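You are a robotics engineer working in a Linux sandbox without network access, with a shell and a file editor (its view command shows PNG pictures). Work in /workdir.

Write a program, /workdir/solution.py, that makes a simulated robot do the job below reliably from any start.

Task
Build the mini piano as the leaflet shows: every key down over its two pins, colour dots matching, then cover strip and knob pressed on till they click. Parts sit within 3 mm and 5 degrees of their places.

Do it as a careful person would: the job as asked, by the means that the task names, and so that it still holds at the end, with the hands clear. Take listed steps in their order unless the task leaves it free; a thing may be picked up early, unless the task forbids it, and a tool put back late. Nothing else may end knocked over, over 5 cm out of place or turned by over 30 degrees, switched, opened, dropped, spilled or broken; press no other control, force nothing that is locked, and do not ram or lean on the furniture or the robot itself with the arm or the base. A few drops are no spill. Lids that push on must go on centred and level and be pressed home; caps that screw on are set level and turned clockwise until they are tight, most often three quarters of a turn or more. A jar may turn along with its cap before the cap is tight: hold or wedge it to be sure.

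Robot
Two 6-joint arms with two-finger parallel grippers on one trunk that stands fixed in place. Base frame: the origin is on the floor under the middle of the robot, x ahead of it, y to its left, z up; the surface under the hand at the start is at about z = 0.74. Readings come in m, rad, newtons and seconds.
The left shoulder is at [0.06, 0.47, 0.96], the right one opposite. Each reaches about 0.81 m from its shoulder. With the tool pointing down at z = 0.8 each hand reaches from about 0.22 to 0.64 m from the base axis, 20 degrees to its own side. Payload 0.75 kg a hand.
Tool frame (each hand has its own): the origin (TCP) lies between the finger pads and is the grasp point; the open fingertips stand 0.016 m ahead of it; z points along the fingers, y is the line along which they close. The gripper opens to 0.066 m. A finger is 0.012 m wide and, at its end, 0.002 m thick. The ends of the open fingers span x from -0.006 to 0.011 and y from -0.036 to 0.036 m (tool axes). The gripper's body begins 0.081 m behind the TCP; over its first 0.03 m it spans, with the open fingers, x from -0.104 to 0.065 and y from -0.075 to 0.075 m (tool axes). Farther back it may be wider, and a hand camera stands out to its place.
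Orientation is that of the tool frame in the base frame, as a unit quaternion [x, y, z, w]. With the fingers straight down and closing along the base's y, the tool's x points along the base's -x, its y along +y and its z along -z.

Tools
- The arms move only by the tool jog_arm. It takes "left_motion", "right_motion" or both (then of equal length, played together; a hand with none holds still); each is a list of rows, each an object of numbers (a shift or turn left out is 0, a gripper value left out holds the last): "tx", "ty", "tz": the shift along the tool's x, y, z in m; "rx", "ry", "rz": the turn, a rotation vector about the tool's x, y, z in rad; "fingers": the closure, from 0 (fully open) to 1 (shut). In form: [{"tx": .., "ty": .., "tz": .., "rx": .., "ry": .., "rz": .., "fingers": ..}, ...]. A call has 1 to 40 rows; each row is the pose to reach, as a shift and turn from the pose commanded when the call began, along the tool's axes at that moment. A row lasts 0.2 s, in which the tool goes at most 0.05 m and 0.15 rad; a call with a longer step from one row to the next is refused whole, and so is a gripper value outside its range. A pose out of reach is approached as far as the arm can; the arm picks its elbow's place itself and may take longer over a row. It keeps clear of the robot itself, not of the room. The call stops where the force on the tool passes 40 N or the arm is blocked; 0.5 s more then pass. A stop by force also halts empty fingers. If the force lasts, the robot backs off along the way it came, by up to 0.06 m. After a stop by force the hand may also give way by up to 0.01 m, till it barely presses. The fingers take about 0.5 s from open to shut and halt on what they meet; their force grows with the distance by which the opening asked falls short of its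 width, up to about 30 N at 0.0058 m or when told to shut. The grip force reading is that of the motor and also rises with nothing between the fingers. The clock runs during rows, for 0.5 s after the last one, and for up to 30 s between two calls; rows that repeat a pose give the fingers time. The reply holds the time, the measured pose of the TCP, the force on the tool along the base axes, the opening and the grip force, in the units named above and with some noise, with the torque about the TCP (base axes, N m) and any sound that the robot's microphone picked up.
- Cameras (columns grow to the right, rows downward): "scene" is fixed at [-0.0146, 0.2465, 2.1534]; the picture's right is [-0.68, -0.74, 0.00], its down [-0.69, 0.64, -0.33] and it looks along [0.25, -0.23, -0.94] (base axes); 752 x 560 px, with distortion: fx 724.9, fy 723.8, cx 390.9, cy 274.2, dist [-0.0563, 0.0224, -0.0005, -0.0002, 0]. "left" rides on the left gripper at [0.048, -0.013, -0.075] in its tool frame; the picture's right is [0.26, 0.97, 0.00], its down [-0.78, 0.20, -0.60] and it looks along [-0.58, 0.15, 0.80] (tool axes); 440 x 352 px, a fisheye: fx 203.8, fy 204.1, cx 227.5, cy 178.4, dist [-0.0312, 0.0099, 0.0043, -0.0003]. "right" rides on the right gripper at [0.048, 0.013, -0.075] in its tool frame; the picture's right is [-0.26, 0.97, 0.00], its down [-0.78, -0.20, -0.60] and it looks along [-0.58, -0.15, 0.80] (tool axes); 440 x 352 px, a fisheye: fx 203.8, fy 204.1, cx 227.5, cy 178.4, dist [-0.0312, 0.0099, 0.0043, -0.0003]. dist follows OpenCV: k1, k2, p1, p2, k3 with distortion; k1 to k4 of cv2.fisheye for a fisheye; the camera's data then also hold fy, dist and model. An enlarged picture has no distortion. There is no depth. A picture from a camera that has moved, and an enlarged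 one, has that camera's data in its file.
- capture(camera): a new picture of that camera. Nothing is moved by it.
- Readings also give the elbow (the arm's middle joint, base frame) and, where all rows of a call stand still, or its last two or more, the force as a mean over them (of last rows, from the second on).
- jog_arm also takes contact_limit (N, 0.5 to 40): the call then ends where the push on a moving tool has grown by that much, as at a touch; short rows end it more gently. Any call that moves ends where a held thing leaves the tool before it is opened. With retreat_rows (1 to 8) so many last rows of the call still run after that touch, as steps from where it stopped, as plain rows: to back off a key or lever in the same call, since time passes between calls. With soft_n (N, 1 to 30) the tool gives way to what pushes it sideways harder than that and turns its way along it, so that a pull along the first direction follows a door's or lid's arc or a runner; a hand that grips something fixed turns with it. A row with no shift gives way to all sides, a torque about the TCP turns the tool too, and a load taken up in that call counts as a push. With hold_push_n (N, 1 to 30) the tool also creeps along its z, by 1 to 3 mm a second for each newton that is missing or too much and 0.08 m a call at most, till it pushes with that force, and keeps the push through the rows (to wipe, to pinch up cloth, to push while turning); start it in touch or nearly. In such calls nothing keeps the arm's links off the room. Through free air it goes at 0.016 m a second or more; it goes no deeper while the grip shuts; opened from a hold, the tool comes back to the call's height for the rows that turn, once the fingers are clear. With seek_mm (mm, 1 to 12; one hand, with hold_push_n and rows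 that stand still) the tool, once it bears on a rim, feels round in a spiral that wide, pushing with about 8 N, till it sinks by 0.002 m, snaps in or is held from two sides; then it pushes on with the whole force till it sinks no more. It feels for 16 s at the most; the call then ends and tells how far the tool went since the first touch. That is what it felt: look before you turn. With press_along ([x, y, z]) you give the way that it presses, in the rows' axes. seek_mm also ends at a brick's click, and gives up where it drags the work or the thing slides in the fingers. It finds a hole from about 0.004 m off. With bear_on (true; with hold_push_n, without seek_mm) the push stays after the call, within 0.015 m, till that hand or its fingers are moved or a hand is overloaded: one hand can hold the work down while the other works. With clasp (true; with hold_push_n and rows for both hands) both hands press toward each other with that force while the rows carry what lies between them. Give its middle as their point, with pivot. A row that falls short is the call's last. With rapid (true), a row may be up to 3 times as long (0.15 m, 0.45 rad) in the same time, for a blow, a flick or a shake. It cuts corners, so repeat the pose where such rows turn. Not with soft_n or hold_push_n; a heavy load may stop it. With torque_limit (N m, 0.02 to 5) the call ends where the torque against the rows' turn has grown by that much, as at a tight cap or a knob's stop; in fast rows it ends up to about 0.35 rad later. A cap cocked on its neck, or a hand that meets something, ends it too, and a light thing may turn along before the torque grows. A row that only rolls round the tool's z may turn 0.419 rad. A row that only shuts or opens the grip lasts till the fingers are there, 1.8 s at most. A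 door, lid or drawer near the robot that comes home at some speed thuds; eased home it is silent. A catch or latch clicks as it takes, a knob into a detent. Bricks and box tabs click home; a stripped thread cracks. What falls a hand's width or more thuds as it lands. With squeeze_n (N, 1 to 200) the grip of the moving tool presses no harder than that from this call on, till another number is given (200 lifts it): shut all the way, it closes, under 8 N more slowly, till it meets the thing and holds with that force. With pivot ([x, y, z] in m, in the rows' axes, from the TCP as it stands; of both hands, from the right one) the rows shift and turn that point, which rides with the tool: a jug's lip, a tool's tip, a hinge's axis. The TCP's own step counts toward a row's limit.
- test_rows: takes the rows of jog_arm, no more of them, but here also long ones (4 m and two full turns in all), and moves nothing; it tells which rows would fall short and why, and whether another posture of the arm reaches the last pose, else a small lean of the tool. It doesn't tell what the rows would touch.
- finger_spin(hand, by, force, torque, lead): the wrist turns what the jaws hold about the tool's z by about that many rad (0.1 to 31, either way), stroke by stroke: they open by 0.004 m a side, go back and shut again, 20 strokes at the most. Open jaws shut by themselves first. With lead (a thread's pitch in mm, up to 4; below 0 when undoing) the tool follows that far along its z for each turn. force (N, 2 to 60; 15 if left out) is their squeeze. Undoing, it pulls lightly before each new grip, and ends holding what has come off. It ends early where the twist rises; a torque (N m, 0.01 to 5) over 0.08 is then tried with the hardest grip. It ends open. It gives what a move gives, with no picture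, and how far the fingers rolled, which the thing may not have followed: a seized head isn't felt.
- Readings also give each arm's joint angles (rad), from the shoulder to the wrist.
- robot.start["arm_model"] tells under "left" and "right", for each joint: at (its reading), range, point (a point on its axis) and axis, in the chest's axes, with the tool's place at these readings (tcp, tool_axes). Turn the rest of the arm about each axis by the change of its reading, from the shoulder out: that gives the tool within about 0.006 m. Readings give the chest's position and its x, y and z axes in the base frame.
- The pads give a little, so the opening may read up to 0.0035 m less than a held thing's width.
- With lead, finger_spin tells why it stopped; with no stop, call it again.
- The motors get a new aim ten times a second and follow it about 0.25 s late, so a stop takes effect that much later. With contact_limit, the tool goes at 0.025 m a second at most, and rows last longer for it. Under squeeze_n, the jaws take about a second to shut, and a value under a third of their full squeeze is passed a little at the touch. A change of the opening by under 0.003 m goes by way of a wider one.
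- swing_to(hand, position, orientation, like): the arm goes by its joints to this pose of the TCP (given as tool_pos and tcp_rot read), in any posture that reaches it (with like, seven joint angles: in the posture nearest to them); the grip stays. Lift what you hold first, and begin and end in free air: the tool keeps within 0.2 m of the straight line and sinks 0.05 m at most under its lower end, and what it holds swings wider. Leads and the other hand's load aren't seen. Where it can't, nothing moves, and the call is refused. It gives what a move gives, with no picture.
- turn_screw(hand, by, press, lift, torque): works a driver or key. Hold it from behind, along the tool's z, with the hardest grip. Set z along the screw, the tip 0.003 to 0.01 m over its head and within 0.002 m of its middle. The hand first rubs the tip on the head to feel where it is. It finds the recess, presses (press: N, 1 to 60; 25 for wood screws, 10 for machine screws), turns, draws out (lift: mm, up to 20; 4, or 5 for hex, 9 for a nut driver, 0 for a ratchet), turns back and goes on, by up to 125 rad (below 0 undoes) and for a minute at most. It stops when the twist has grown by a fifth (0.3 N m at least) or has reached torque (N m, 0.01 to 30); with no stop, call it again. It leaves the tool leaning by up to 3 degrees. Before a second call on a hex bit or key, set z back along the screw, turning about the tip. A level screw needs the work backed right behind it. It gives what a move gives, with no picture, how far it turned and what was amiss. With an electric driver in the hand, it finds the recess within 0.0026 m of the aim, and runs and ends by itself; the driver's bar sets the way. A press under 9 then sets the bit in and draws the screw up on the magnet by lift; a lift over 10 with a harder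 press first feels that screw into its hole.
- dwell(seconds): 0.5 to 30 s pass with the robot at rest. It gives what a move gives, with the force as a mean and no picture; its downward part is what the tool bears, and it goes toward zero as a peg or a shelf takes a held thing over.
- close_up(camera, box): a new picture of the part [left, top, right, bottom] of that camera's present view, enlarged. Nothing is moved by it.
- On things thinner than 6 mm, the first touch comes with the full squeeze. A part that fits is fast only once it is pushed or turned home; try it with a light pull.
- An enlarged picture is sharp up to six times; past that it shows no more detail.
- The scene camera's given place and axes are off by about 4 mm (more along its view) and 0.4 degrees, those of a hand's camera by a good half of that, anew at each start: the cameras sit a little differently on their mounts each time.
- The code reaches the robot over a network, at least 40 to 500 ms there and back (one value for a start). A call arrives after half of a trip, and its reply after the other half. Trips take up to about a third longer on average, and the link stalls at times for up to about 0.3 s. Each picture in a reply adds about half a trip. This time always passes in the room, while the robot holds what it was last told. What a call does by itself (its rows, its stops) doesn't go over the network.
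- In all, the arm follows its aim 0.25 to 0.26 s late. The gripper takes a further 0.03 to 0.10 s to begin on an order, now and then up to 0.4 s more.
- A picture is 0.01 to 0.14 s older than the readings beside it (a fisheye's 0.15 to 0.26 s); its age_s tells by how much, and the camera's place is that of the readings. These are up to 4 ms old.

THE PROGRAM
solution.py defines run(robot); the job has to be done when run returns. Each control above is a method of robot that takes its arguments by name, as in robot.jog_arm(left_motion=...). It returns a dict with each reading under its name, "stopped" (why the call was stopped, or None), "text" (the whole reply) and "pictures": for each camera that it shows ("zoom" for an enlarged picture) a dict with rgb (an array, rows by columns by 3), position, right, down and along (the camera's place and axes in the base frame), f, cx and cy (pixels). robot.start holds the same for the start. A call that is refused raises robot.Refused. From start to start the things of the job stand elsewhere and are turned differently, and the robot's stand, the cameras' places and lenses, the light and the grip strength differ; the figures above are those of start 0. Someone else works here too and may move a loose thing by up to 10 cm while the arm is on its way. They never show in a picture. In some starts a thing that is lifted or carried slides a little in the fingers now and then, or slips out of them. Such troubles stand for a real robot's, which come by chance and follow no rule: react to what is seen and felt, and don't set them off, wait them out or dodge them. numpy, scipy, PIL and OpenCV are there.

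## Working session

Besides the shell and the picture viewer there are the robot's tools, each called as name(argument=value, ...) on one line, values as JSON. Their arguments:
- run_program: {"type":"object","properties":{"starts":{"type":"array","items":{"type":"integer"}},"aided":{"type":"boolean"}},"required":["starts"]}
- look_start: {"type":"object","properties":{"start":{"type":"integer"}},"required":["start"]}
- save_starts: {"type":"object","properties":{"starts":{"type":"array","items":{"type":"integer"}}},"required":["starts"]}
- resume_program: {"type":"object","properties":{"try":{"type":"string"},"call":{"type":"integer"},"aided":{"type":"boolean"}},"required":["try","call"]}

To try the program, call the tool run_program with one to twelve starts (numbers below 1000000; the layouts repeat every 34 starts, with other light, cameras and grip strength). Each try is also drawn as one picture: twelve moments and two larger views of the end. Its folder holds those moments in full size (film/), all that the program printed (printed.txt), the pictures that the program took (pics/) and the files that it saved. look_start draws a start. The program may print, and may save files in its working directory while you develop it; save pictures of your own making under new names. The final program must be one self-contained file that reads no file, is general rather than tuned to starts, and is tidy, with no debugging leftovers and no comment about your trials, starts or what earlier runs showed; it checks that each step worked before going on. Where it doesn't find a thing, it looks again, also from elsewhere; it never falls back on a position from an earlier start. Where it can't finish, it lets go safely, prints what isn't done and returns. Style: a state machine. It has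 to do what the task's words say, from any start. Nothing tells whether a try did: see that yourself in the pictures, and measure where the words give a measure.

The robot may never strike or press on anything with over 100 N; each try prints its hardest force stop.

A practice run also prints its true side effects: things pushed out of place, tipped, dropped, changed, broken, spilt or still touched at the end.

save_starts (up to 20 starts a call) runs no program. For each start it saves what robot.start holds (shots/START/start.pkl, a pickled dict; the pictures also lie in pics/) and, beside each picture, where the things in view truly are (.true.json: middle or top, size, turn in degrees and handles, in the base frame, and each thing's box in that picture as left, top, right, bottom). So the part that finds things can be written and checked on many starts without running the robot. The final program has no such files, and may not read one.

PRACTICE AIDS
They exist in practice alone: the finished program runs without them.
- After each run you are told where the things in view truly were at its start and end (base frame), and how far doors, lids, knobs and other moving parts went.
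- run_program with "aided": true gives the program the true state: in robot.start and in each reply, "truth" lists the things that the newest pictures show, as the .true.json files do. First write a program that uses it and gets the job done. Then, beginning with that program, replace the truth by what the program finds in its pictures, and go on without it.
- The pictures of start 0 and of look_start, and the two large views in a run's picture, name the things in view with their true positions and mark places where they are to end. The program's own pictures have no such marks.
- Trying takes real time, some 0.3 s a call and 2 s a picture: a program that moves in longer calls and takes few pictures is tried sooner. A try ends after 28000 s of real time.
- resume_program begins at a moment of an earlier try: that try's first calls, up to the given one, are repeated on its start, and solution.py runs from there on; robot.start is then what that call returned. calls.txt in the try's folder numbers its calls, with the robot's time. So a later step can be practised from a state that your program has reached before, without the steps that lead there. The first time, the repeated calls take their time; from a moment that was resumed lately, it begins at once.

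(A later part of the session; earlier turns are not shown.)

```bash
cd /workdir; cat src/65_survey.py
```

```text
# ---------------------------------------------------------------- taking stock of the table

FRAME_PATTERN = ([(-78, 78, 81, 126), (-78, 78, -126, -111), (72, 80, -110, 80)], [(-55, 30, -95, 65)],
                 [(-78, 78, 140, 150), (-78, 78, -150, -140), (94, 104, -120, 120)])
ON_TABLE = (0.01, 0.01, 0.001, 0.004, 0.004, 0.1)
NEAR_TABLE = (0.01, 0.01, 0.004, 0.008, 0.008, 0.1)
ON_PIANO = (0.01, 0.01, 0.002, 0.1, 0.1, 0.1)
FLIP = pose(about(2, np.pi))


def headings(rests, count):
    return [turn @ rest for rest in rests for turn in pose(about(2, np.arange(count) * 2 * np.pi / count))]


def fallen_key(key):
    """The poses of a key on its sole or top, and those on its sides."""
    return headings(key.rests[0:4:2], 2), headings(key.rests[1:4:2], 2)


def large_patches(mask, area):
    count, labels, stats, _ = cv2.connectedComponentsWithStats(mask.astype(np.uint8))
    return [labels == i for i in range(1, count) if stats[i, cv2.CC_STAT_AREA] * CELL ** 2 > area]


class Survey:
    """Finds things in one picture. `enlarge`, if given, makes a closer picture of a box of it."""

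    def __init__(self, bench, view, camera, covers, enlarge=None):
        self.bench, self.view, self.camera, self.covers, self.enlarge = bench, view, camera, covers, enlarge
        self.top = TopView(view, camera, 15 * MM, covers)

    def closer(self, point):
        """The best picture to be had of a point, and that camera's pose."""
        if self.enlarge is None:
            return self.view, self.camera
        local = apply(inverse(self.camera), point)
        half = np.array([0.26, 0.195]) * self.view.f[0] / np.linalg.norm(local)
        middle = np.clip(self.view.pixels(local), half, self.view.size - 1 - half)
        view = self.enlarge(np.r_[middle - half, middle + half].round().astype(int).tolist())
        return view, view.T

    def measure(self, view, camera, shape, poses, span=12 * MM):
        """The share and the pose of the best fit near any of the poses."""
        covers = [planes @ inverse(self.camera) @ camera for planes in self.covers]
        spread = ON_TABLE if self.enlarge else NEAR_TABLE
        fit = best_of(search(view, shape, inverse(camera) @ T, swapped((span, span, 0, 0, 0, 0.1), 2, T[2, :3]),
                             swapped(spread, 2, T[2, :3]), covers) for T in poses)
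        in_sight = len(seen_edges(view, shape, fit.T)[0])
        return fit.share * min(1, 1.8 * fit.count / (in_sight + 1)), camera @ fit.T

    def find_frame(self):
        red = TopView(self.view, self.camera, 40 * MM, self.covers).red()
        for spot in islice(peaks(red, FRAME_PATTERN, np.arange(48) * np.pi / 24, 0.25, (100, 100)), 3):
            share, T = self.measure(*self.closer(spot[:3, 3]), self.bench.piano(),
                                    [spot @ shift(*-FRAME_MIDDLE[:2])], 0.015)
            if share > 0.5:
                self.bench.frame = level(T)
                return True
        return False

    def table(self):
        """The bare table round the frame."""
        wide = cv2.morphologyEx((self.top.bare & (self.bench.fixed == 0)).astype(np.uint8), cv2.MORPH_OPEN, disc(0.015))
        patches = [patch for patch in large_patches(wide, 0.002) if MAP_XY[patch, 0].max() > self.bench.frame[0, 3] - 0.12]
        return np.any(patches + [footprint(self.bench.frame_corners())], 0)

    def map_surroundings(self):
        """Enters the walls to the right and behind, and the leaflets that lean back on the table."""
        top, bench = self.top, self.bench
        table = MAP_XY[self.table()]
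        walls = (MAP_XY[..., 1] < table[:, 1].min()) | (MAP_XY[..., 0] > table[:, 0].max())
        bench.fixed = np.maximum(bench.fixed, 1.0 * (walls & top.seen))
        bench.right_end = min(bench.right_end, table[:, 1].min() + 0.01)
        paper = ((top.light > 0.25) & (top.tint < 0.3) & top.seen & ~walls).astype(np.float32)
        for patch in large_patches(cv2.blur(paper, (24, 24)) > 0.42, 0.015):
            sheet = footprint(MAP_XY[patch])
            if not (sheet & footprint(bench.frame_corners())).any():
                behind = np.cumsum(sheet, 0) > 0
                bench.fixed = np.maximum(bench.fixed, np.minimum(0.26, 1.6 * CELL * np.cumsum(behind, 0)))

    def candidates(self, feature, pattern, yaws, least, apart, most):
        """Likely spots that lie in the open, and not where a part is already known to be."""
        bench = self.bench
        shut = (bench.fixed > BASE_PLATE_HEIGHT) | footprint(bench.frame_corners())
        shut |= np.linalg.norm(MAP_XY - bench.frame[:2, 3], axis=-1) > 0.65
        for part in bench.missing():
            if part.pose is not None:
                shut |= grown(footprint(apply(part.pose, part.corners)), 6 * MM) > 0
        border = grid(np.linspace(-1, 1, 9), (-1, 1), [0]) * (pattern[0][0][1], pattern[1][0][3], 0) * MM
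        spots = islice(peaks(feature * ~shut, pattern, yaws, least, apart), 4 * most + 4)
        return islice((spot for spot in spots if self.top.bare[cells(*spread_out(spot, border)[:2])].mean() > 0.35
                       and not bench.is_false(spot[:3, 3])), 2 * most + 2)

    def find_by_dots(self, wanted, looks):
        found = []
        for spot in self.candidates(*looks, len(wanted)):
            view, camera = self.closer(spot[:3, 3])
            index, dot = read_dot(view, inverse(camera) @ spot)
            for key in [key for key in wanted if key.index == index]:
                T = spot @ shift(*dot[:2]) @ (FLIP if dot[0] > 0 else SAME) @ place_mm(109, -head_offset(index), 0)
                found.append((*self.measure(view, camera, key.shape, [T], 6 * MM), key))
            if sum(share > 0.7 for share, _, _ in found) >= len(wanted):
                break
        for share, T, key in sorted(found, key=lambda item: item[0]):
            if share > 0.55:
                key.pose = key.settled(T)

    def find_alike(self, wanted, looks, least_share, *lies):
        """Gives the best places found to parts of one kind, from left to right.

        Each of the `lies` lists poses, about a spot, with much the same outline.
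        """
        part, found = wanted[0], []
        for spot in self.candidates(*looks, len(wanted)):
            view, camera = self.closer(spot[:3, 3])
            found.append(max((self.measure(view, camera, part.shape, spot @ poses) for poses in lies),
                             key=lambda item: item[0]))
            if sum(share > 0.8 for share, _ in found) >= len(wanted):
                break
        best = []
        known = [other.pose for other in self.bench.missing() if other.step == part.step and other.pose is not None]
        for share, T in sorted(found, key=lambda item: -item[0]):
            gaps = [np.linalg.norm(apply(T - other, part.middle)) for other in best + known]
            if share > least_share and min(gaps, default=1) > 0.018:
                best.append(T)
        for part, T in zip(wanted, sorted(best[:len(wanted)], key=lambda T: -T[1, 3])):
            part.pose = part.settled(T)

    def find_on_piano(self, part):
        """Looks for a fallen part on or against the frame, by the edges that the piano does not account for."""
        bench, middle = self.bench, self.bench.frame @ shift(*FRAME_MIDDLE)
        view, camera = self.closer(middle[:3, 3])
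        piano = inverse(camera) @ self.measure(view, camera, bench.piano(), [bench.frame])[1]
        uv, normal = edge_pixels(view, piano, *seen_edges(view, bench.piano(), piano))
        novel = np.ones(view.size[::-1], np.float32)
        cv2.polylines(novel, (uv[:, None] + normal[:, None, ::-1] * [(-6, 6), (6, -6)]).round().astype(int), False, 0, 3)
        most = 0.35
        for T in middle @ headings(part.rests[[0, 2, 4]] if isinstance(part, Knob) else part.rests[:4], 12):
            near, far = (swapped(ranges, 2, T[2, :3]) for ranges in ((0.004, 0.004, 0, 0, 0, 0.06), (0.16, 0.16, 0, 0, 0, 0.2)))
            for guess in likely_poses(self.view, part.shape, inverse(self.camera) @ T, far, (), part.middle):
                fit = search(view, part.shape, inverse(camera) @ self.camera @ guess, near, swapped(ON_PIANO, 2, T[2, :3]))
                share = fit.share and np.mean(fit.matched * sample(novel, fit.uv[None])[0])
                if share > most and not bench.is_false(apply(camera @ fit.T, part.middle)):
                    most, part.pose = share, camera @ fit.T
        self.most = most

    def find_parts(self):
        """Looks for the parts whose places are not known. Those that have been handled may lie toppled."""
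        top, bench = self.top, self.bench
        if self.enlarge:
            bench.seen |= top.seen
            bench.bare[top.seen] = self.table()[top.seen]
        else:
            bench.bare |= self.table() & top.seen & ~bench.seen
        unfound = lambda kind: [part for part in bench.unfound() if isinstance(part, kind)]
        if keys := unfound(WhiteKey):
            self.find_by_dots(keys, top.white_bars())
        for key in [key for key in unfound(WhiteKey) if key.handlings]:
            self.find_alike([key], top.white_bars(), 0.65, *fallen_key(key))
        for cover in unfound(Cover):
            self.find_alike([cover], top.red_bars(), 0.5, cover.rests)
        for knob in unfound(Knob):
            self.find_alike([knob], top.white_spots(), 0.7, knob.rests[:1])
            if knob.handlings and knob.pose is None:
                self.find_alike([knob], top.dark_spots(), 0.75, knob.rests[2:3], headings(knob.rests[4:], 16))
        if keys := unfound(BlackKey):
            lies = fallen_key(keys[0]) if any(key.handlings for key in keys) else [headings(keys[0].rests[:1], 2)]
            self.find_alike(keys, top.dark_bars(), 0.7, *lies)
        for part in [part for part in bench.unfound() if part.handlings and self.enlarge]:
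            self.find_on_piano(part)
        for part in bench.missing():
            if part.pose is not None:
                bench.right_end = min(bench.right_end, apply(part.pose, part.corners)[:, 1].min() - 0.07)
```

```bash
cd /workdir; cat src/80_builder.py
```

```text
# ---------------------------------------------------------------- the job

PARKING = {'left': (0.3, 0.48, 1.0), 'right': (0.3, -0.48, 1.0)}
ASIDE = (0.3, -0.2, 1.03)
SQUEEZE, FIRM_SQUEEZE = 20, 30
EMPTY_OPENING = 5 * MM
AT_REST = np.array([0.0015, 0.0015, 0.001, 0.005, 0.005, 0.012])
IN_HAND = np.array([0.0006, 0.0004, 0.0004, 0.004, 0.004, 0.005])
SLIDE = np.array([0.012, 0.001, 0.007, 0, 0.32, 0.04])
SEATED = np.array([0.0006, 0.0006, 0.0008, 0.01, 0.008, 0.006])
ASKEW = np.array([0.004, 0.004, 0.011, 0, 0.16, 0.04])
FALLEN = np.array([0.01, 0.01, 0.006, 0.35, 0.35, 0.08])
PIN_PLAY, SEAT_PLAY = 2.2 * MM, np.array([3, 3, 6]) * MM
LEAST_SHARE = 0.35
FRAME_SLACK = (0.001, 0.001, 0.001, 0.004, 0.004, 0.004)
PART_SLACK = (0.003, 0.003, 0.002, 0.03, 0.03, 0.03)
MOST_TROUBLES, MOST_SURVEYS, MOST_TRIMS = 30, 3, 24


def squared_up(held, grip):
    """How a part will sit once the fingers have shut on it, and by how much it may be turned from that.

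    The pads centre it and turn it square, but a slanted grip may also jam as it is.
    """
    axis = grip[:3, 1].round()
    turn_to = lambda tip: np.cross(axis, tip[:3, 1] * np.sign(tip[:3, 1] @ axis))
    tip, slant = inverse(held), turn_to(grip) / 2
    middle = shift(*np.where(axis, grip[:3, 3], tip[:3, 3]))
    return held @ shift(*tip[:3, 3]) @ pose(turn_matrix(turn_to(tip) - slant)) @ inverse(middle), np.abs(slant)


class Builder:
    """The state machine. Each state returns the next one; Trouble leads to `recover`."""

    def __init__(self, robot):
        self.robot, self.bench = robot, Bench()
        self.arms = [Arm(robot, 'right'), Arm(robot, 'left')]
        self.out = self.arms[::-1]
        self.arm = self.plan = self.part = None
        self.taken = self.gripped = self.held = self.part_here = self.frame_here = self.seat = None
        self.mapped, self.fallen = False, []
        self.troubles = self.vain_surveys = self.failed_to_put = 0

    def run(self):
        state = self.survey
        while state is not None:
            try:
                state = state()
            except (Trouble, self.robot.Refused) as trouble:
                print('Trouble in %s: %s' % (state.__name__, trouble))
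                self.troubles += 1
                if state == self.finish:
                    break
                state = self.recover if self.troubles < MOST_TROUBLES else self.finish
        undone = [part.name for part in self.bench.missing()]
        print('Not fitted: %s.' % ', '.join(undone) if undone else 'The piano is built.')

    # ---- helpers

    def park(self, but=None):
        for arm in [arm for arm in self.out if arm is not but]:
            travel(self.bench, arm, hand_down(PARKING[arm.side], np.pi), exact=False, opening=FULL_OPENING)
            self.out.remove(arm)

    def go(self, arm, T, **how):
        """Takes one hand out over the table, with the other parked."""
        self.park(but=arm)
        self.arm, self.out = arm, [arm]
        if self.held is None:
            travel(self.bench, arm, T, opening=FULL_OPENING, **how)
        else:
            travel(self.bench, arm, T, self.part, self.held, **how)

    def scene_survey(self):
        view = View(self.robot.capture(camera='scene')['pictures']['scene'])
        enlarge = lambda box: View(self.robot.close_up(camera='scene', box=box)['pictures']['zoom'])
        covers = [planes @ view.T for arm in self.arms for planes in arm.link_solids()]
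        return Survey(self.bench, view, view.T, covers, enlarge)

    def hand_survey(self, arm, view=None):
        return Survey(self.bench, view or arm.look(), arm.camera(), arm.finger_solids())

    def looks(self):
        """Surveys of the table from one place after another."""
        bench, right = self.bench, self.arms[0]
        self.park()
        yield self.scene_survey()
        self.go(right, hand_down(ASIDE, np.pi), exact=False)
        yield self.scene_survey()
        if bench.frame is None:
            yield self.hand_survey(right)
            return
        points = bench.frame[:3, 3] + grid([-0.15, 0.07], [-0.4, -0.2, 0, 0.2, 0.4], [0])
        points[:, 0] = np.maximum(points[:, 0], BASE_PLATE_X + 0.09)
        seen = cv2.blur(bench.seen.astype(np.float32), (80, 80))[cells(*points.T[:2])]
        for point in points[np.lexsort((points[:, 1], (seen + 0.25).round()))]:
            arm = self.arms[int(point[1] > bench.frame[1, 3] + 0.1)]
            self.calibrate(arm)
            T, cost = viewpoints(bench, arm, point, 0.28)
            if np.isfinite(cost.min()):
                self.go(arm, T[np.argmin(cost + np.abs(wrap(yaw_of(T) - yaw_of(arm.tip()))) / 4)])
                yield self.hand_survey(arm)

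    def calibrate(self, arm):
        """Finds the arm's fingertips and errors from four unlike views of the frame."""
        if arm.calibrated:
            return
        bench, views, fits = self.bench, [], []
        T, cost = viewpoints(bench, arm, apply(bench.frame, FRAME_MIDDLE), 0.21)
        postures = np.nan_to_num(arm.solve(T))
        cost += np.abs(postures[:, 5]) / 4
        for _ in range(7):
            best = cost.argmin()
            self.go(arm, T[best])
            views.append(arm.look())
            guess = inverse(arm.camera()) @ bench.frame
            fit = search(views[-1], bench.piano(), guess, (0, 0, 0, 0.17, 0.17, 0.14), [0.02] * 3 + [0.1] * 3,
                         arm.finger_solids(), inverse(guess)[:3, 3], (8, 5, 3, 2, 2))
            if fit.share > 0.55:
                fits.append((arm.q, fit))
            if len(views) >= 4 and arm.find_fingertips(views) and len(fits) >= 4:
                break
            cost += 2.5 * np.exp(-(((postures - postures[best])[:, 3:] / (0.6, 0.8, 1.3)) ** 2).sum(1))
        if len(fits) < 2:
            bench.frame = None
            raise Trouble('the %s hand does not see the frame' % arm.side)
        for q, fit in fits:
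            arm.calibrate(q, fit, bench.frame, FRAME_SLACK)
        arm.calibrated = True

    def sight(self, view, span):
        """Fits the part at rest, within `span` of where it was last seen."""
        arm, to_camera = self.arm, inverse(self.arm.camera())
        covers = arm.finger_solids() + self.bench.empty_frame.solids_at(to_camera @ self.bench.frame)
        up = self.part_here[2, :3]
        ranges = span * swapped((1, 1, 0.4, 0, 0, 7 * (len(self.part.turns_at(self.part_here)) <= 2)), 2, up)
        spread = swapped(AT_REST, 2, up) + ranges / 2
        return search(view, self.part.shape, to_camera @ self.part_here, ranges, spread, covers)

    def follow_part(self):
        fit = self.sight(self.arm.look(), 0)
        if fit.share < 0.4:
            raise Trouble('the %s is not under the hand' % self.part.name)
        self.part_here = self.arm.camera() @ fit.T

    def follow_load(self, view, play=np.zeros(6)):
        """Measures how the part sits in the fingers: as when it was gripped, unless it has plainly slid."""
        arm, shape = self.arm, self.part.shape
        if arm.opening < EMPTY_OPENING:
            raise Trouble('the %s is not in the fingers' % self.part.name)
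        guess, covers, tip = inverse(arm.mount) @ self.gripped, arm.finger_solids(), inverse(self.gripped)[:3, 3]
        fit = search(view, shape, guess, play, IN_HAND + play / 2, covers, tip)
        slide = swapped(SLIDE, 1, self.gripped[1, :3]) + play
        slid = search(view, shape, guess, slide, IN_HAND + slide / 2.5, covers, tip)
        if slid.share > 0.55 and refutes(view, shape, slid, fit, covers):
            print('The %s has slid in the fingers.' % self.part.name)
            fit, self.gripped = slid, arm.mount @ slid.T
        self.held = arm.mount @ fit.T if fit.share > LEAST_SHARE else self.gripped
        return fit

    def follow_frame(self, view, covers, span=0.0, without=None):
        arm = self.arm
        fit = search(view, self.bench.piano(without), inverse(arm.camera()) @ self.frame_here,
                     (span, span, span / 3, 0, 0, 4 * span), [0.002 + span / 4] * 3 + [0.01 + span] * 3,
                     arm.finger_solids() + covers)
        if fit.share > 0.45:
            self.frame_here = arm.camera() @ fit.T
        return fit

    def hole_errors(self, seat, span=0.0):
        """Where the held part's holes stand from their places, along the frame's axes."""
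        view = self.arm.look()
        load = self.follow_load(view)
        if load.share <= LEAST_SHARE:
            raise Trouble('the %s is not to be seen in the fingers' % self.part.name)
        covers = self.part.shape.solids_at(load.T)
        if all(self.follow_frame(view, covers, wide).share <= 0.45 for wide in (span, span + 0.012)):
            return None
        return apply(inverse(self.frame_here) @ self.arm.tip() @ self.held - seat, self.part.holes)

    def fitted_pose(self, span):
        """The pose in the frame of the part just fitted: on its seat, unless it plainly stands askew."""
        shape, view = self.part.shape, self.arm.look()
        frame = self.follow_frame(view, shape.solids_at(inverse(self.arm.camera()) @ self.frame_here @ self.seat), span)
        covers = self.arm.finger_solids() + self.bench.piano().solids_at(frame.T)
        fit = search(view, shape, frame.T @ self.seat, np.zeros(6), SEATED, covers)
        askew = search(view, shape, frame.T @ self.seat @ shift(z=0.009), ASKEW, SEATED + ASKEW / 1.5, covers)
        fit = askew if refutes(view, shape, askew, fit, covers) else fit
        return inverse(frame.T) @ fit.T if min(fit.share, frame.share) > 0.4 else None

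    def let_go(self):
        arm = self.arm
        arm.set_fingers(min(FULL_OPENING, arm.opening + 6 * MM))
        self.held, self.failed_to_put = None, 0
        arm.move_joints(arm.raised(arm.q, 0.035), pace=0.008, exact=False, free=False)
        arm.move_joints(arm.raised(arm.q, 0.025), opening=FULL_OPENING)

    # ---- states

    def survey(self):
        """Looks until the frame and all loose parts are found."""
        bench = self.bench
        self.fallen = [part for part in bench.unfound() if part.handlings]
        for look in self.looks():
            if bench.frame is not None or look.find_frame():
                if not self.mapped:
                    look.map_surroundings()
                    self.mapped = True
                look.find_parts()
                if not bench.unfound():
                    return self.choose
        bench.false_spots.clear()
        self.vain_surveys += 1
        return self.choose

    def inspect(self):
        """Takes a close look at a part that was lost: it may lie askew on other things, or have dropped into its seat."""
        bench, part = self.bench, self.fallen.pop()
        middle = apply(part.pose, part.middle)
        arm, T, cost = min(((arm, *viewpoints(bench, arm, middle, 0.17)) for arm in self.arms),
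                           key=lambda item: item[2].min())
        if np.isinf(cost.min()):
            return self.choose
        self.calibrate(arm)
        self.go(arm, T[cost.argmin()])
        self.part, self.part_here, self.frame_here = part, part.settled(part.pose), bench.frame
        view, covers = arm.look(), arm.finger_solids()
        if np.linalg.norm(middle - apply(bench.frame, FRAME_MIDDLE)) < 0.16:
            covers += bench.empty_frame.solids_at(self.follow_frame(view, [], 0.012).T)
        to_camera = inverse(arm.camera()) @ self.frame_here @ inverse(bench.frame)
        ray = unit(self.robot.start['pictures']['scene']['position'] - middle)
        ranges, rise = swapped(FALLEN, 2, part.pose[2, :3]), middle[2] - apply(self.part_here, part.middle)[2]
        askew = best_of(search(view, part.shape, to_camera @ shift(*ray * (height - rise)) @ part.pose, ranges,
                               ranges / 1.5, covers) for height in np.arange(0.006, 0.05, 0.012))
        flat = self.sight(view, 0.016)
        if askew.share > 0.5 and refutes(view, part.shape, askew, flat, covers):
            part.pose = inverse(to_camera) @ askew.T
            off = apply(inverse(bench.frame) @ part.pose - part.seat, part.holes)
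            part.placed = not part.clicks and np.all(np.abs(off) < SEAT_PLAY)
        elif flat.share > 0.55 or rise < 5 * MM:
            part.pose = self.part_here
        else:
            part.pose = None
            bench.false_spots.append(middle)
            return self.survey
        return self.choose

    def choose(self):
        """Picks the next part, the arm and the grip."""
        bench = self.bench
        if not bench.missing():
            return self.finish
        self.fallen = [part for part in self.fallen if part.pose is not None]
        if self.fallen and bench.frame is not None:
            return self.inspect
        parts = [part for part in bench.due() if part.pose is not None and part.handlings < MOST_HANDLINGS]
        parts.sort(key=lambda part: part is not self.part)
        self.plan = None
        if parts and bench.frame is not None:
            self.plan = next_plan(bench, self.arms, parts) or cheapest(clearing_plans(bench, self.arms, parts))
        if self.plan is None:
            for part in bench.due():
                part.pose = None
            self.vain_surveys += bool(parts)
            return self.survey if self.vain_surveys < MOST_SURVEYS else self.finish
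        if not self.plan.arm.calibrated:
            self.calibrate(self.plan.arm)
            return self.choose
        self.part = self.plan.part
        self.part.pose = self.plan.source
        self.part.handlings += 1
        print('%s: %s arm, %s' % (self.part.name, self.plan.arm.side, self.plan.way))
        return self.approach

    def approach(self):
        """Hovers over the part and makes sure that it is there."""
        arm, part, bench = self.plan.arm, self.part, self.bench
        self.go(arm, shift(z=HOVER) @ part.pose @ self.plan.grip)
        self.part_here, view = part.pose, arm.look()
        fit = self.sight(view, 0.016)
        if fit.share < 0.55:
            spot, part.pose = apply(part.pose, part.middle), None
            part.distrust(self.plan.grip)
            self.hand_survey(arm, view).find_parts()
            if part.pose is not None:
                return self.choose
            bench.false_spots.append(spot)
            return self.survey
        seen = level(arm.camera() @ fit.T, shift(*-part.pose[:2, 3]) @ part.pose)
        off = twist_between(part.pose @ shift(*part.middle), seen @ shift(*part.middle))
        if np.linalg.norm(off[:3]) > 0.012 or np.linalg.norm(off[3:]) > 0.1:
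            part.pose = seen
            return self.choose
        arm.calibrate(arm.q, fit, part.pose, PART_SLACK)
        self.part_here = arm.camera() @ fit.T
        return self.drag if self.plan.way == 'drag' else self.grasp

    def grasp(self):
        """Comes down on the part, grips it and lifts it."""
        arm, part, plan = self.arm, self.part, self.plan
        T = self.part_here @ plan.grip
        arm.move(shift(z=part.top_at(self.part_here) - T[2, 3] + 0.012) @ T, opening=plan.opening)
        self.follow_part()
        for tries in range(6):
            arm.move(self.part_here @ plan.grip, pace=0.006, free=False, insist=True)
            self.follow_part()
            off = (arm.tip() - self.part_here @ plan.grip)[:3, 3]
            if np.hypot(*off[:2]) < (2.8 + 0.2 * tries) * MM and abs(off[2]) < (1.3 + 0.2 * tries) * MM:
                break
        if not -3 * MM < off[2] < 3.5 * MM:
            raise Trouble('the fingers do not get down round the %s' % part.name)
        held = inverse(arm.tip()) @ self.part_here
        arm.set_fingers(0, squeeze_n=FIRM_SQUEEZE if part.clicks else SQUEEZE)
        if arm.opening < EMPTY_OPENING:
            raise Trouble('the fingers missed the %s' % part.name)
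        self.held, slant = squared_up(held, plan.grip)
        self.gripped = self.held
        outward = BASE_PLATE_X + 0.015 - apply(self.part_here, part.corners)[:, 0].min()
        if outward > 0:
            arm.move(shift(z=6 * MM) @ arm.tip(), pace=0.006, exact=False, free=False)
            arm.move(shift(x=outward) @ arm.tip(), pace=0.008, free=False)
        self.taken = arm.q
        arm.move_joints(arm.raised(arm.q, HOVER), pace=0.012)
        self.bench.bare = self.bench.bare_without(part)
        self.follow_load(arm.look(), np.r_[np.array([1, 1.5, 1]) * MM + 0.006 * slant.sum(), slant])
        self.gripped = self.held
        return self.line_up if plan.way == 'seat' else self.set_down

    def drag(self):
        """Slides the part along the table under the fingertips."""
        arm, part, plan = self.arm, self.part, self.plan
        start = self.part_here @ plan.grip
        arm.move(shift(z=0.012) @ start)
        self.follow_part()
        start, end = self.part_here @ plan.grip, plan.goal @ inverse(part.pose) @ self.part_here @ plan.grip
        arm.move(shift(z=-5 * MM) @ start, pace=0.004, free=False)
        steps = int(np.linalg.norm(end[:3, 3] - start[:3, 3]) / 0.04) + 1
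        for step in range(1, steps + 1):
            arm.move(shift(z=-5 * MM) @ nudge(start, twist_between(start, end) * step / steps), pace=0.005, free=False)
        arm.move_joints(arm.raised(arm.q, HOVER), pace=0.012)
        part.pose = plan.goal
        return self.check_spot

    def can_reach(self, goal):
        T = goal @ inverse(self.held)
        return np.all(self.arm.allows(self.arm.solve(np.array([T, shift(z=HOVER) @ T])), 0.3))

    def set_down(self):
        """Puts the held part on a free spot of the table."""
        arm, part, bench = self.arm, self.part, self.bench
        grips = np.array([(inverse(self.held), arm.opening + 8 * MM, 0)], GRIP)
        goal = self.plan.goal
        planned = self.plan.way == 'relay' and not self.failed_to_put
        if not planned or np.isinf(grip_costs(arm, part, goal, grips, bench.heights(part))[0][0]):
            plan = cheapest(Relay(bench, self.arms, part).plans(arm, grips, arm.tip()[None], 0))
            if plan is None:
                return self.put_back
            goal = plan.goal
        self.go(arm, shift(z=HOVER) @ goal @ inverse(self.held))
        self.follow_load(arm.look())
        arm.move(shift(z=0.012) @ goal @ inverse(self.held), pace=0.015)
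        arm.move(shift(z=-2 * MM) @ goal @ inverse(self.held), pace=0.005, free=False)
        part.pose = part.settled(arm.tip() @ self.held)
        self.let_go()
        return self.check_spot

    def put_back(self):
        """Returns the held part to where it was taken."""
        arm = self.arm
        self.go(arm, arm.tip(arm.raised(self.taken, HOVER)))
        arm.move_joints(self.taken, pace=0.006, free=False)
        self.part.pose = self.part.settled(arm.tip() @ self.held)
        self.let_go()
        return self.check_spot

    def check_spot(self):
        """Notes where a part has come to lie."""
        self.part_here = self.part.pose
        fit = self.sight(self.arm.look(), 0.012)
        self.part.pose = self.part.settled(self.arm.camera() @ fit.T) if fit.share > 0.55 else None
        return self.survey if self.part.pose is None else self.choose

    def line_up(self):
        """Brings the held part over its seat, and finds the frame there."""
        arm, part, bench = self.arm, self.part, self.bench
        seats = [turn for turn in part.seat @ part.turns if self.can_reach(bench.frame @ turn)]
        if not seats:
            return self.set_down
        self.seat = min(seats, key=lambda seat: abs(wrap(yaw_of(bench.frame @ seat) - yaw_of(self.plan.goal))))
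        self.frame_here = bench.frame
        self.go(arm, shift(z=HOVER) @ bench.frame @ self.seat @ inverse(self.held))
        if self.hole_errors(self.seat, 0.008) is None:
            return self.find_frame_again
        off = twist_between(bench.frame @ shift(*FRAME_MIDDLE), self.frame_here @ shift(*FRAME_MIDDLE))
        if np.hypot(*off[:2]) > 8 * MM or abs(off[5]) > 0.04:
            bench.frame = level(self.frame_here)
        return self.lower

    def find_frame_again(self):
        """Draws the load back and looks for the frame from above."""
        arm = self.arm
        self.troubles += 1
        arm.move_joints(arm.raised(arm.q, 0.04), exact=False)
        for aside in (0.3, 0.3):
            arm.move_joints(arm.q + (aside * np.sign(arm.shoulder[1, 3]), 0, 0, 0, 0, 0), exact=False)
            if self.scene_survey().find_frame():
                return self.line_up if self.troubles < MOST_TROUBLES else self.set_down
        return self.set_down

    def lower(self):
        """Lowers the part over its pins, lining it up at each stage; where it catches, it goes back a stage.

        A white key's head is aimed a little away from the neighbour that it may land on.
        """
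        arm, part, crowded = self.arm, self.part, self.bench.crowded_side(self.part)
        stage, tries, aim = 0, 0, -0.5 * MM * crowded
        for _ in range(MOST_TRIMS):
            gripped, seat = self.gripped, self.seat @ pose(about(2, -aim / part.length))
            fingertips = apply(inverse(self.held), rectangle(-0.005, 0.005, -part.width / 2, part.width / 2, 0))
            lowest = max(part.stages[-1], part.guard + 1 * MM - fingertips[:, 2].min())
            height = max(part.stages[stage], lowest)
            arm.trim(self.frame_here @ shift(z=height) @ seat @ inverse(self.held), apply(self.held, part.holes),
                     pace=0.005 if stage else 0.012, free=stage == 0, insist=True)
            errors = self.hole_errors(seat)
            if errors is None:
                raise Trouble('the frame is not to be seen under the %s' % part.name)
            aside, down = np.abs(errors[:, :2]).max(), stage == 0 or errors[:, 2].max() < height + 3 * MM
            lined_up = down and aside < (0.75 + 0.15 * tries) * MM
            on_pins = aside < PIN_PLAY and np.all(errors[:, 2] < part.engaged)
            if stage and (on_pins or lined_up and height < lowest + 2 * MM):
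                return self.press if part.clicks else self.release
            if lined_up:
                stage, tries = stage + 1, 0
            elif stage and (aside > PIN_PLAY or tries > 2 * down or self.gripped is not gripped):
                if isinstance(part, WhiteKey) and not down and errors[1, 2] < KEY_HEIGHT + 2 * MM:
                    aim = np.clip(aim - 0.5 * MM * (crowded or np.sign(errors[1, 1])), -1.2 * MM, 1.2 * MM)
                stage, tries = stage - 1, 0
            else:
                tries += 1
        raise Trouble('the %s does not go over its pins' % part.name)

    def press(self):
        """Presses the part on, a little more each time, till it clicks."""
        arm, part = self.arm, self.part
        T = self.frame_here @ self.seat @ inverse(self.held)
        arm.clicked = False
        for depth in (1, 3, 5, 7, 9, 12):
            arm.move(shift(z=-depth * MM) @ T, pace=0.004, free=False)
            if arm.clicked:
                arm.move(T, pace=0.004, free=False)
                return self.release
        raise Trouble('the %s does not click' % part.name)

    def release(self):
        self.let_go()
        return self.check_seat

    def check_seat(self):
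        """Sees whether the part is down on its seat; in doubt, also from the side."""
        arm, part = self.arm, self.part
        part.pose = None
        for aside in (0, 0.16, -0.32):
            if aside:
                arm.move_joints(arm.q + (aside * np.sign(arm.shoulder[1, 3]), 0, 0, 0, 0, 0))
            fitted = self.fitted_pose(0.008 if aside else 0.004)
            if fitted is not None and np.all(np.abs(apply(fitted - self.seat, part.holes)) < SEAT_PLAY):
                part.placed, self.vain_surveys = True, 0
                return self.choose
            if fitted is not None:
                part.pose, self.part_here = self.bench.frame @ fitted, self.frame_here @ fitted
        print('The %s is not down on its seat.' % part.name)
        part.handlings += 1
        if part.pose is None or part.handlings > MOST_HANDLINGS:
            part.pose = None
            return self.survey
        return self.grasp

    def recover(self):
        """Rises clear, then puts down what is still held, or takes stock anew."""
        arm = self.arm
        if arm is None or arm not in self.out:
            return self.survey
        if self.plan is not None:
            self.plan.part.distrust(self.plan.grip)
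        if self.held is not None:
            rise = np.clip(TABLE_Z + 0.12 - arm.tip()[2, 3], 0.01, 0.06)
            arm.move_joints(arm.raised(arm.q, rise), pace=0.01, free=False)
            if arm.opening > EMPTY_OPENING:
                self.failed_to_put += 1
                return self.put_back if self.failed_to_put > 2 else self.set_down
        self.let_go()
        if self.part is not None and not self.part.placed:
            self.part.pose = None
        return self.survey

    def finish(self):
        """Lets go of anything still held, on the table, and takes the hands clear."""
        if self.held is not None:
            self.put_back()
        self.park()


def run(robot):
    Builder(robot).run()
```

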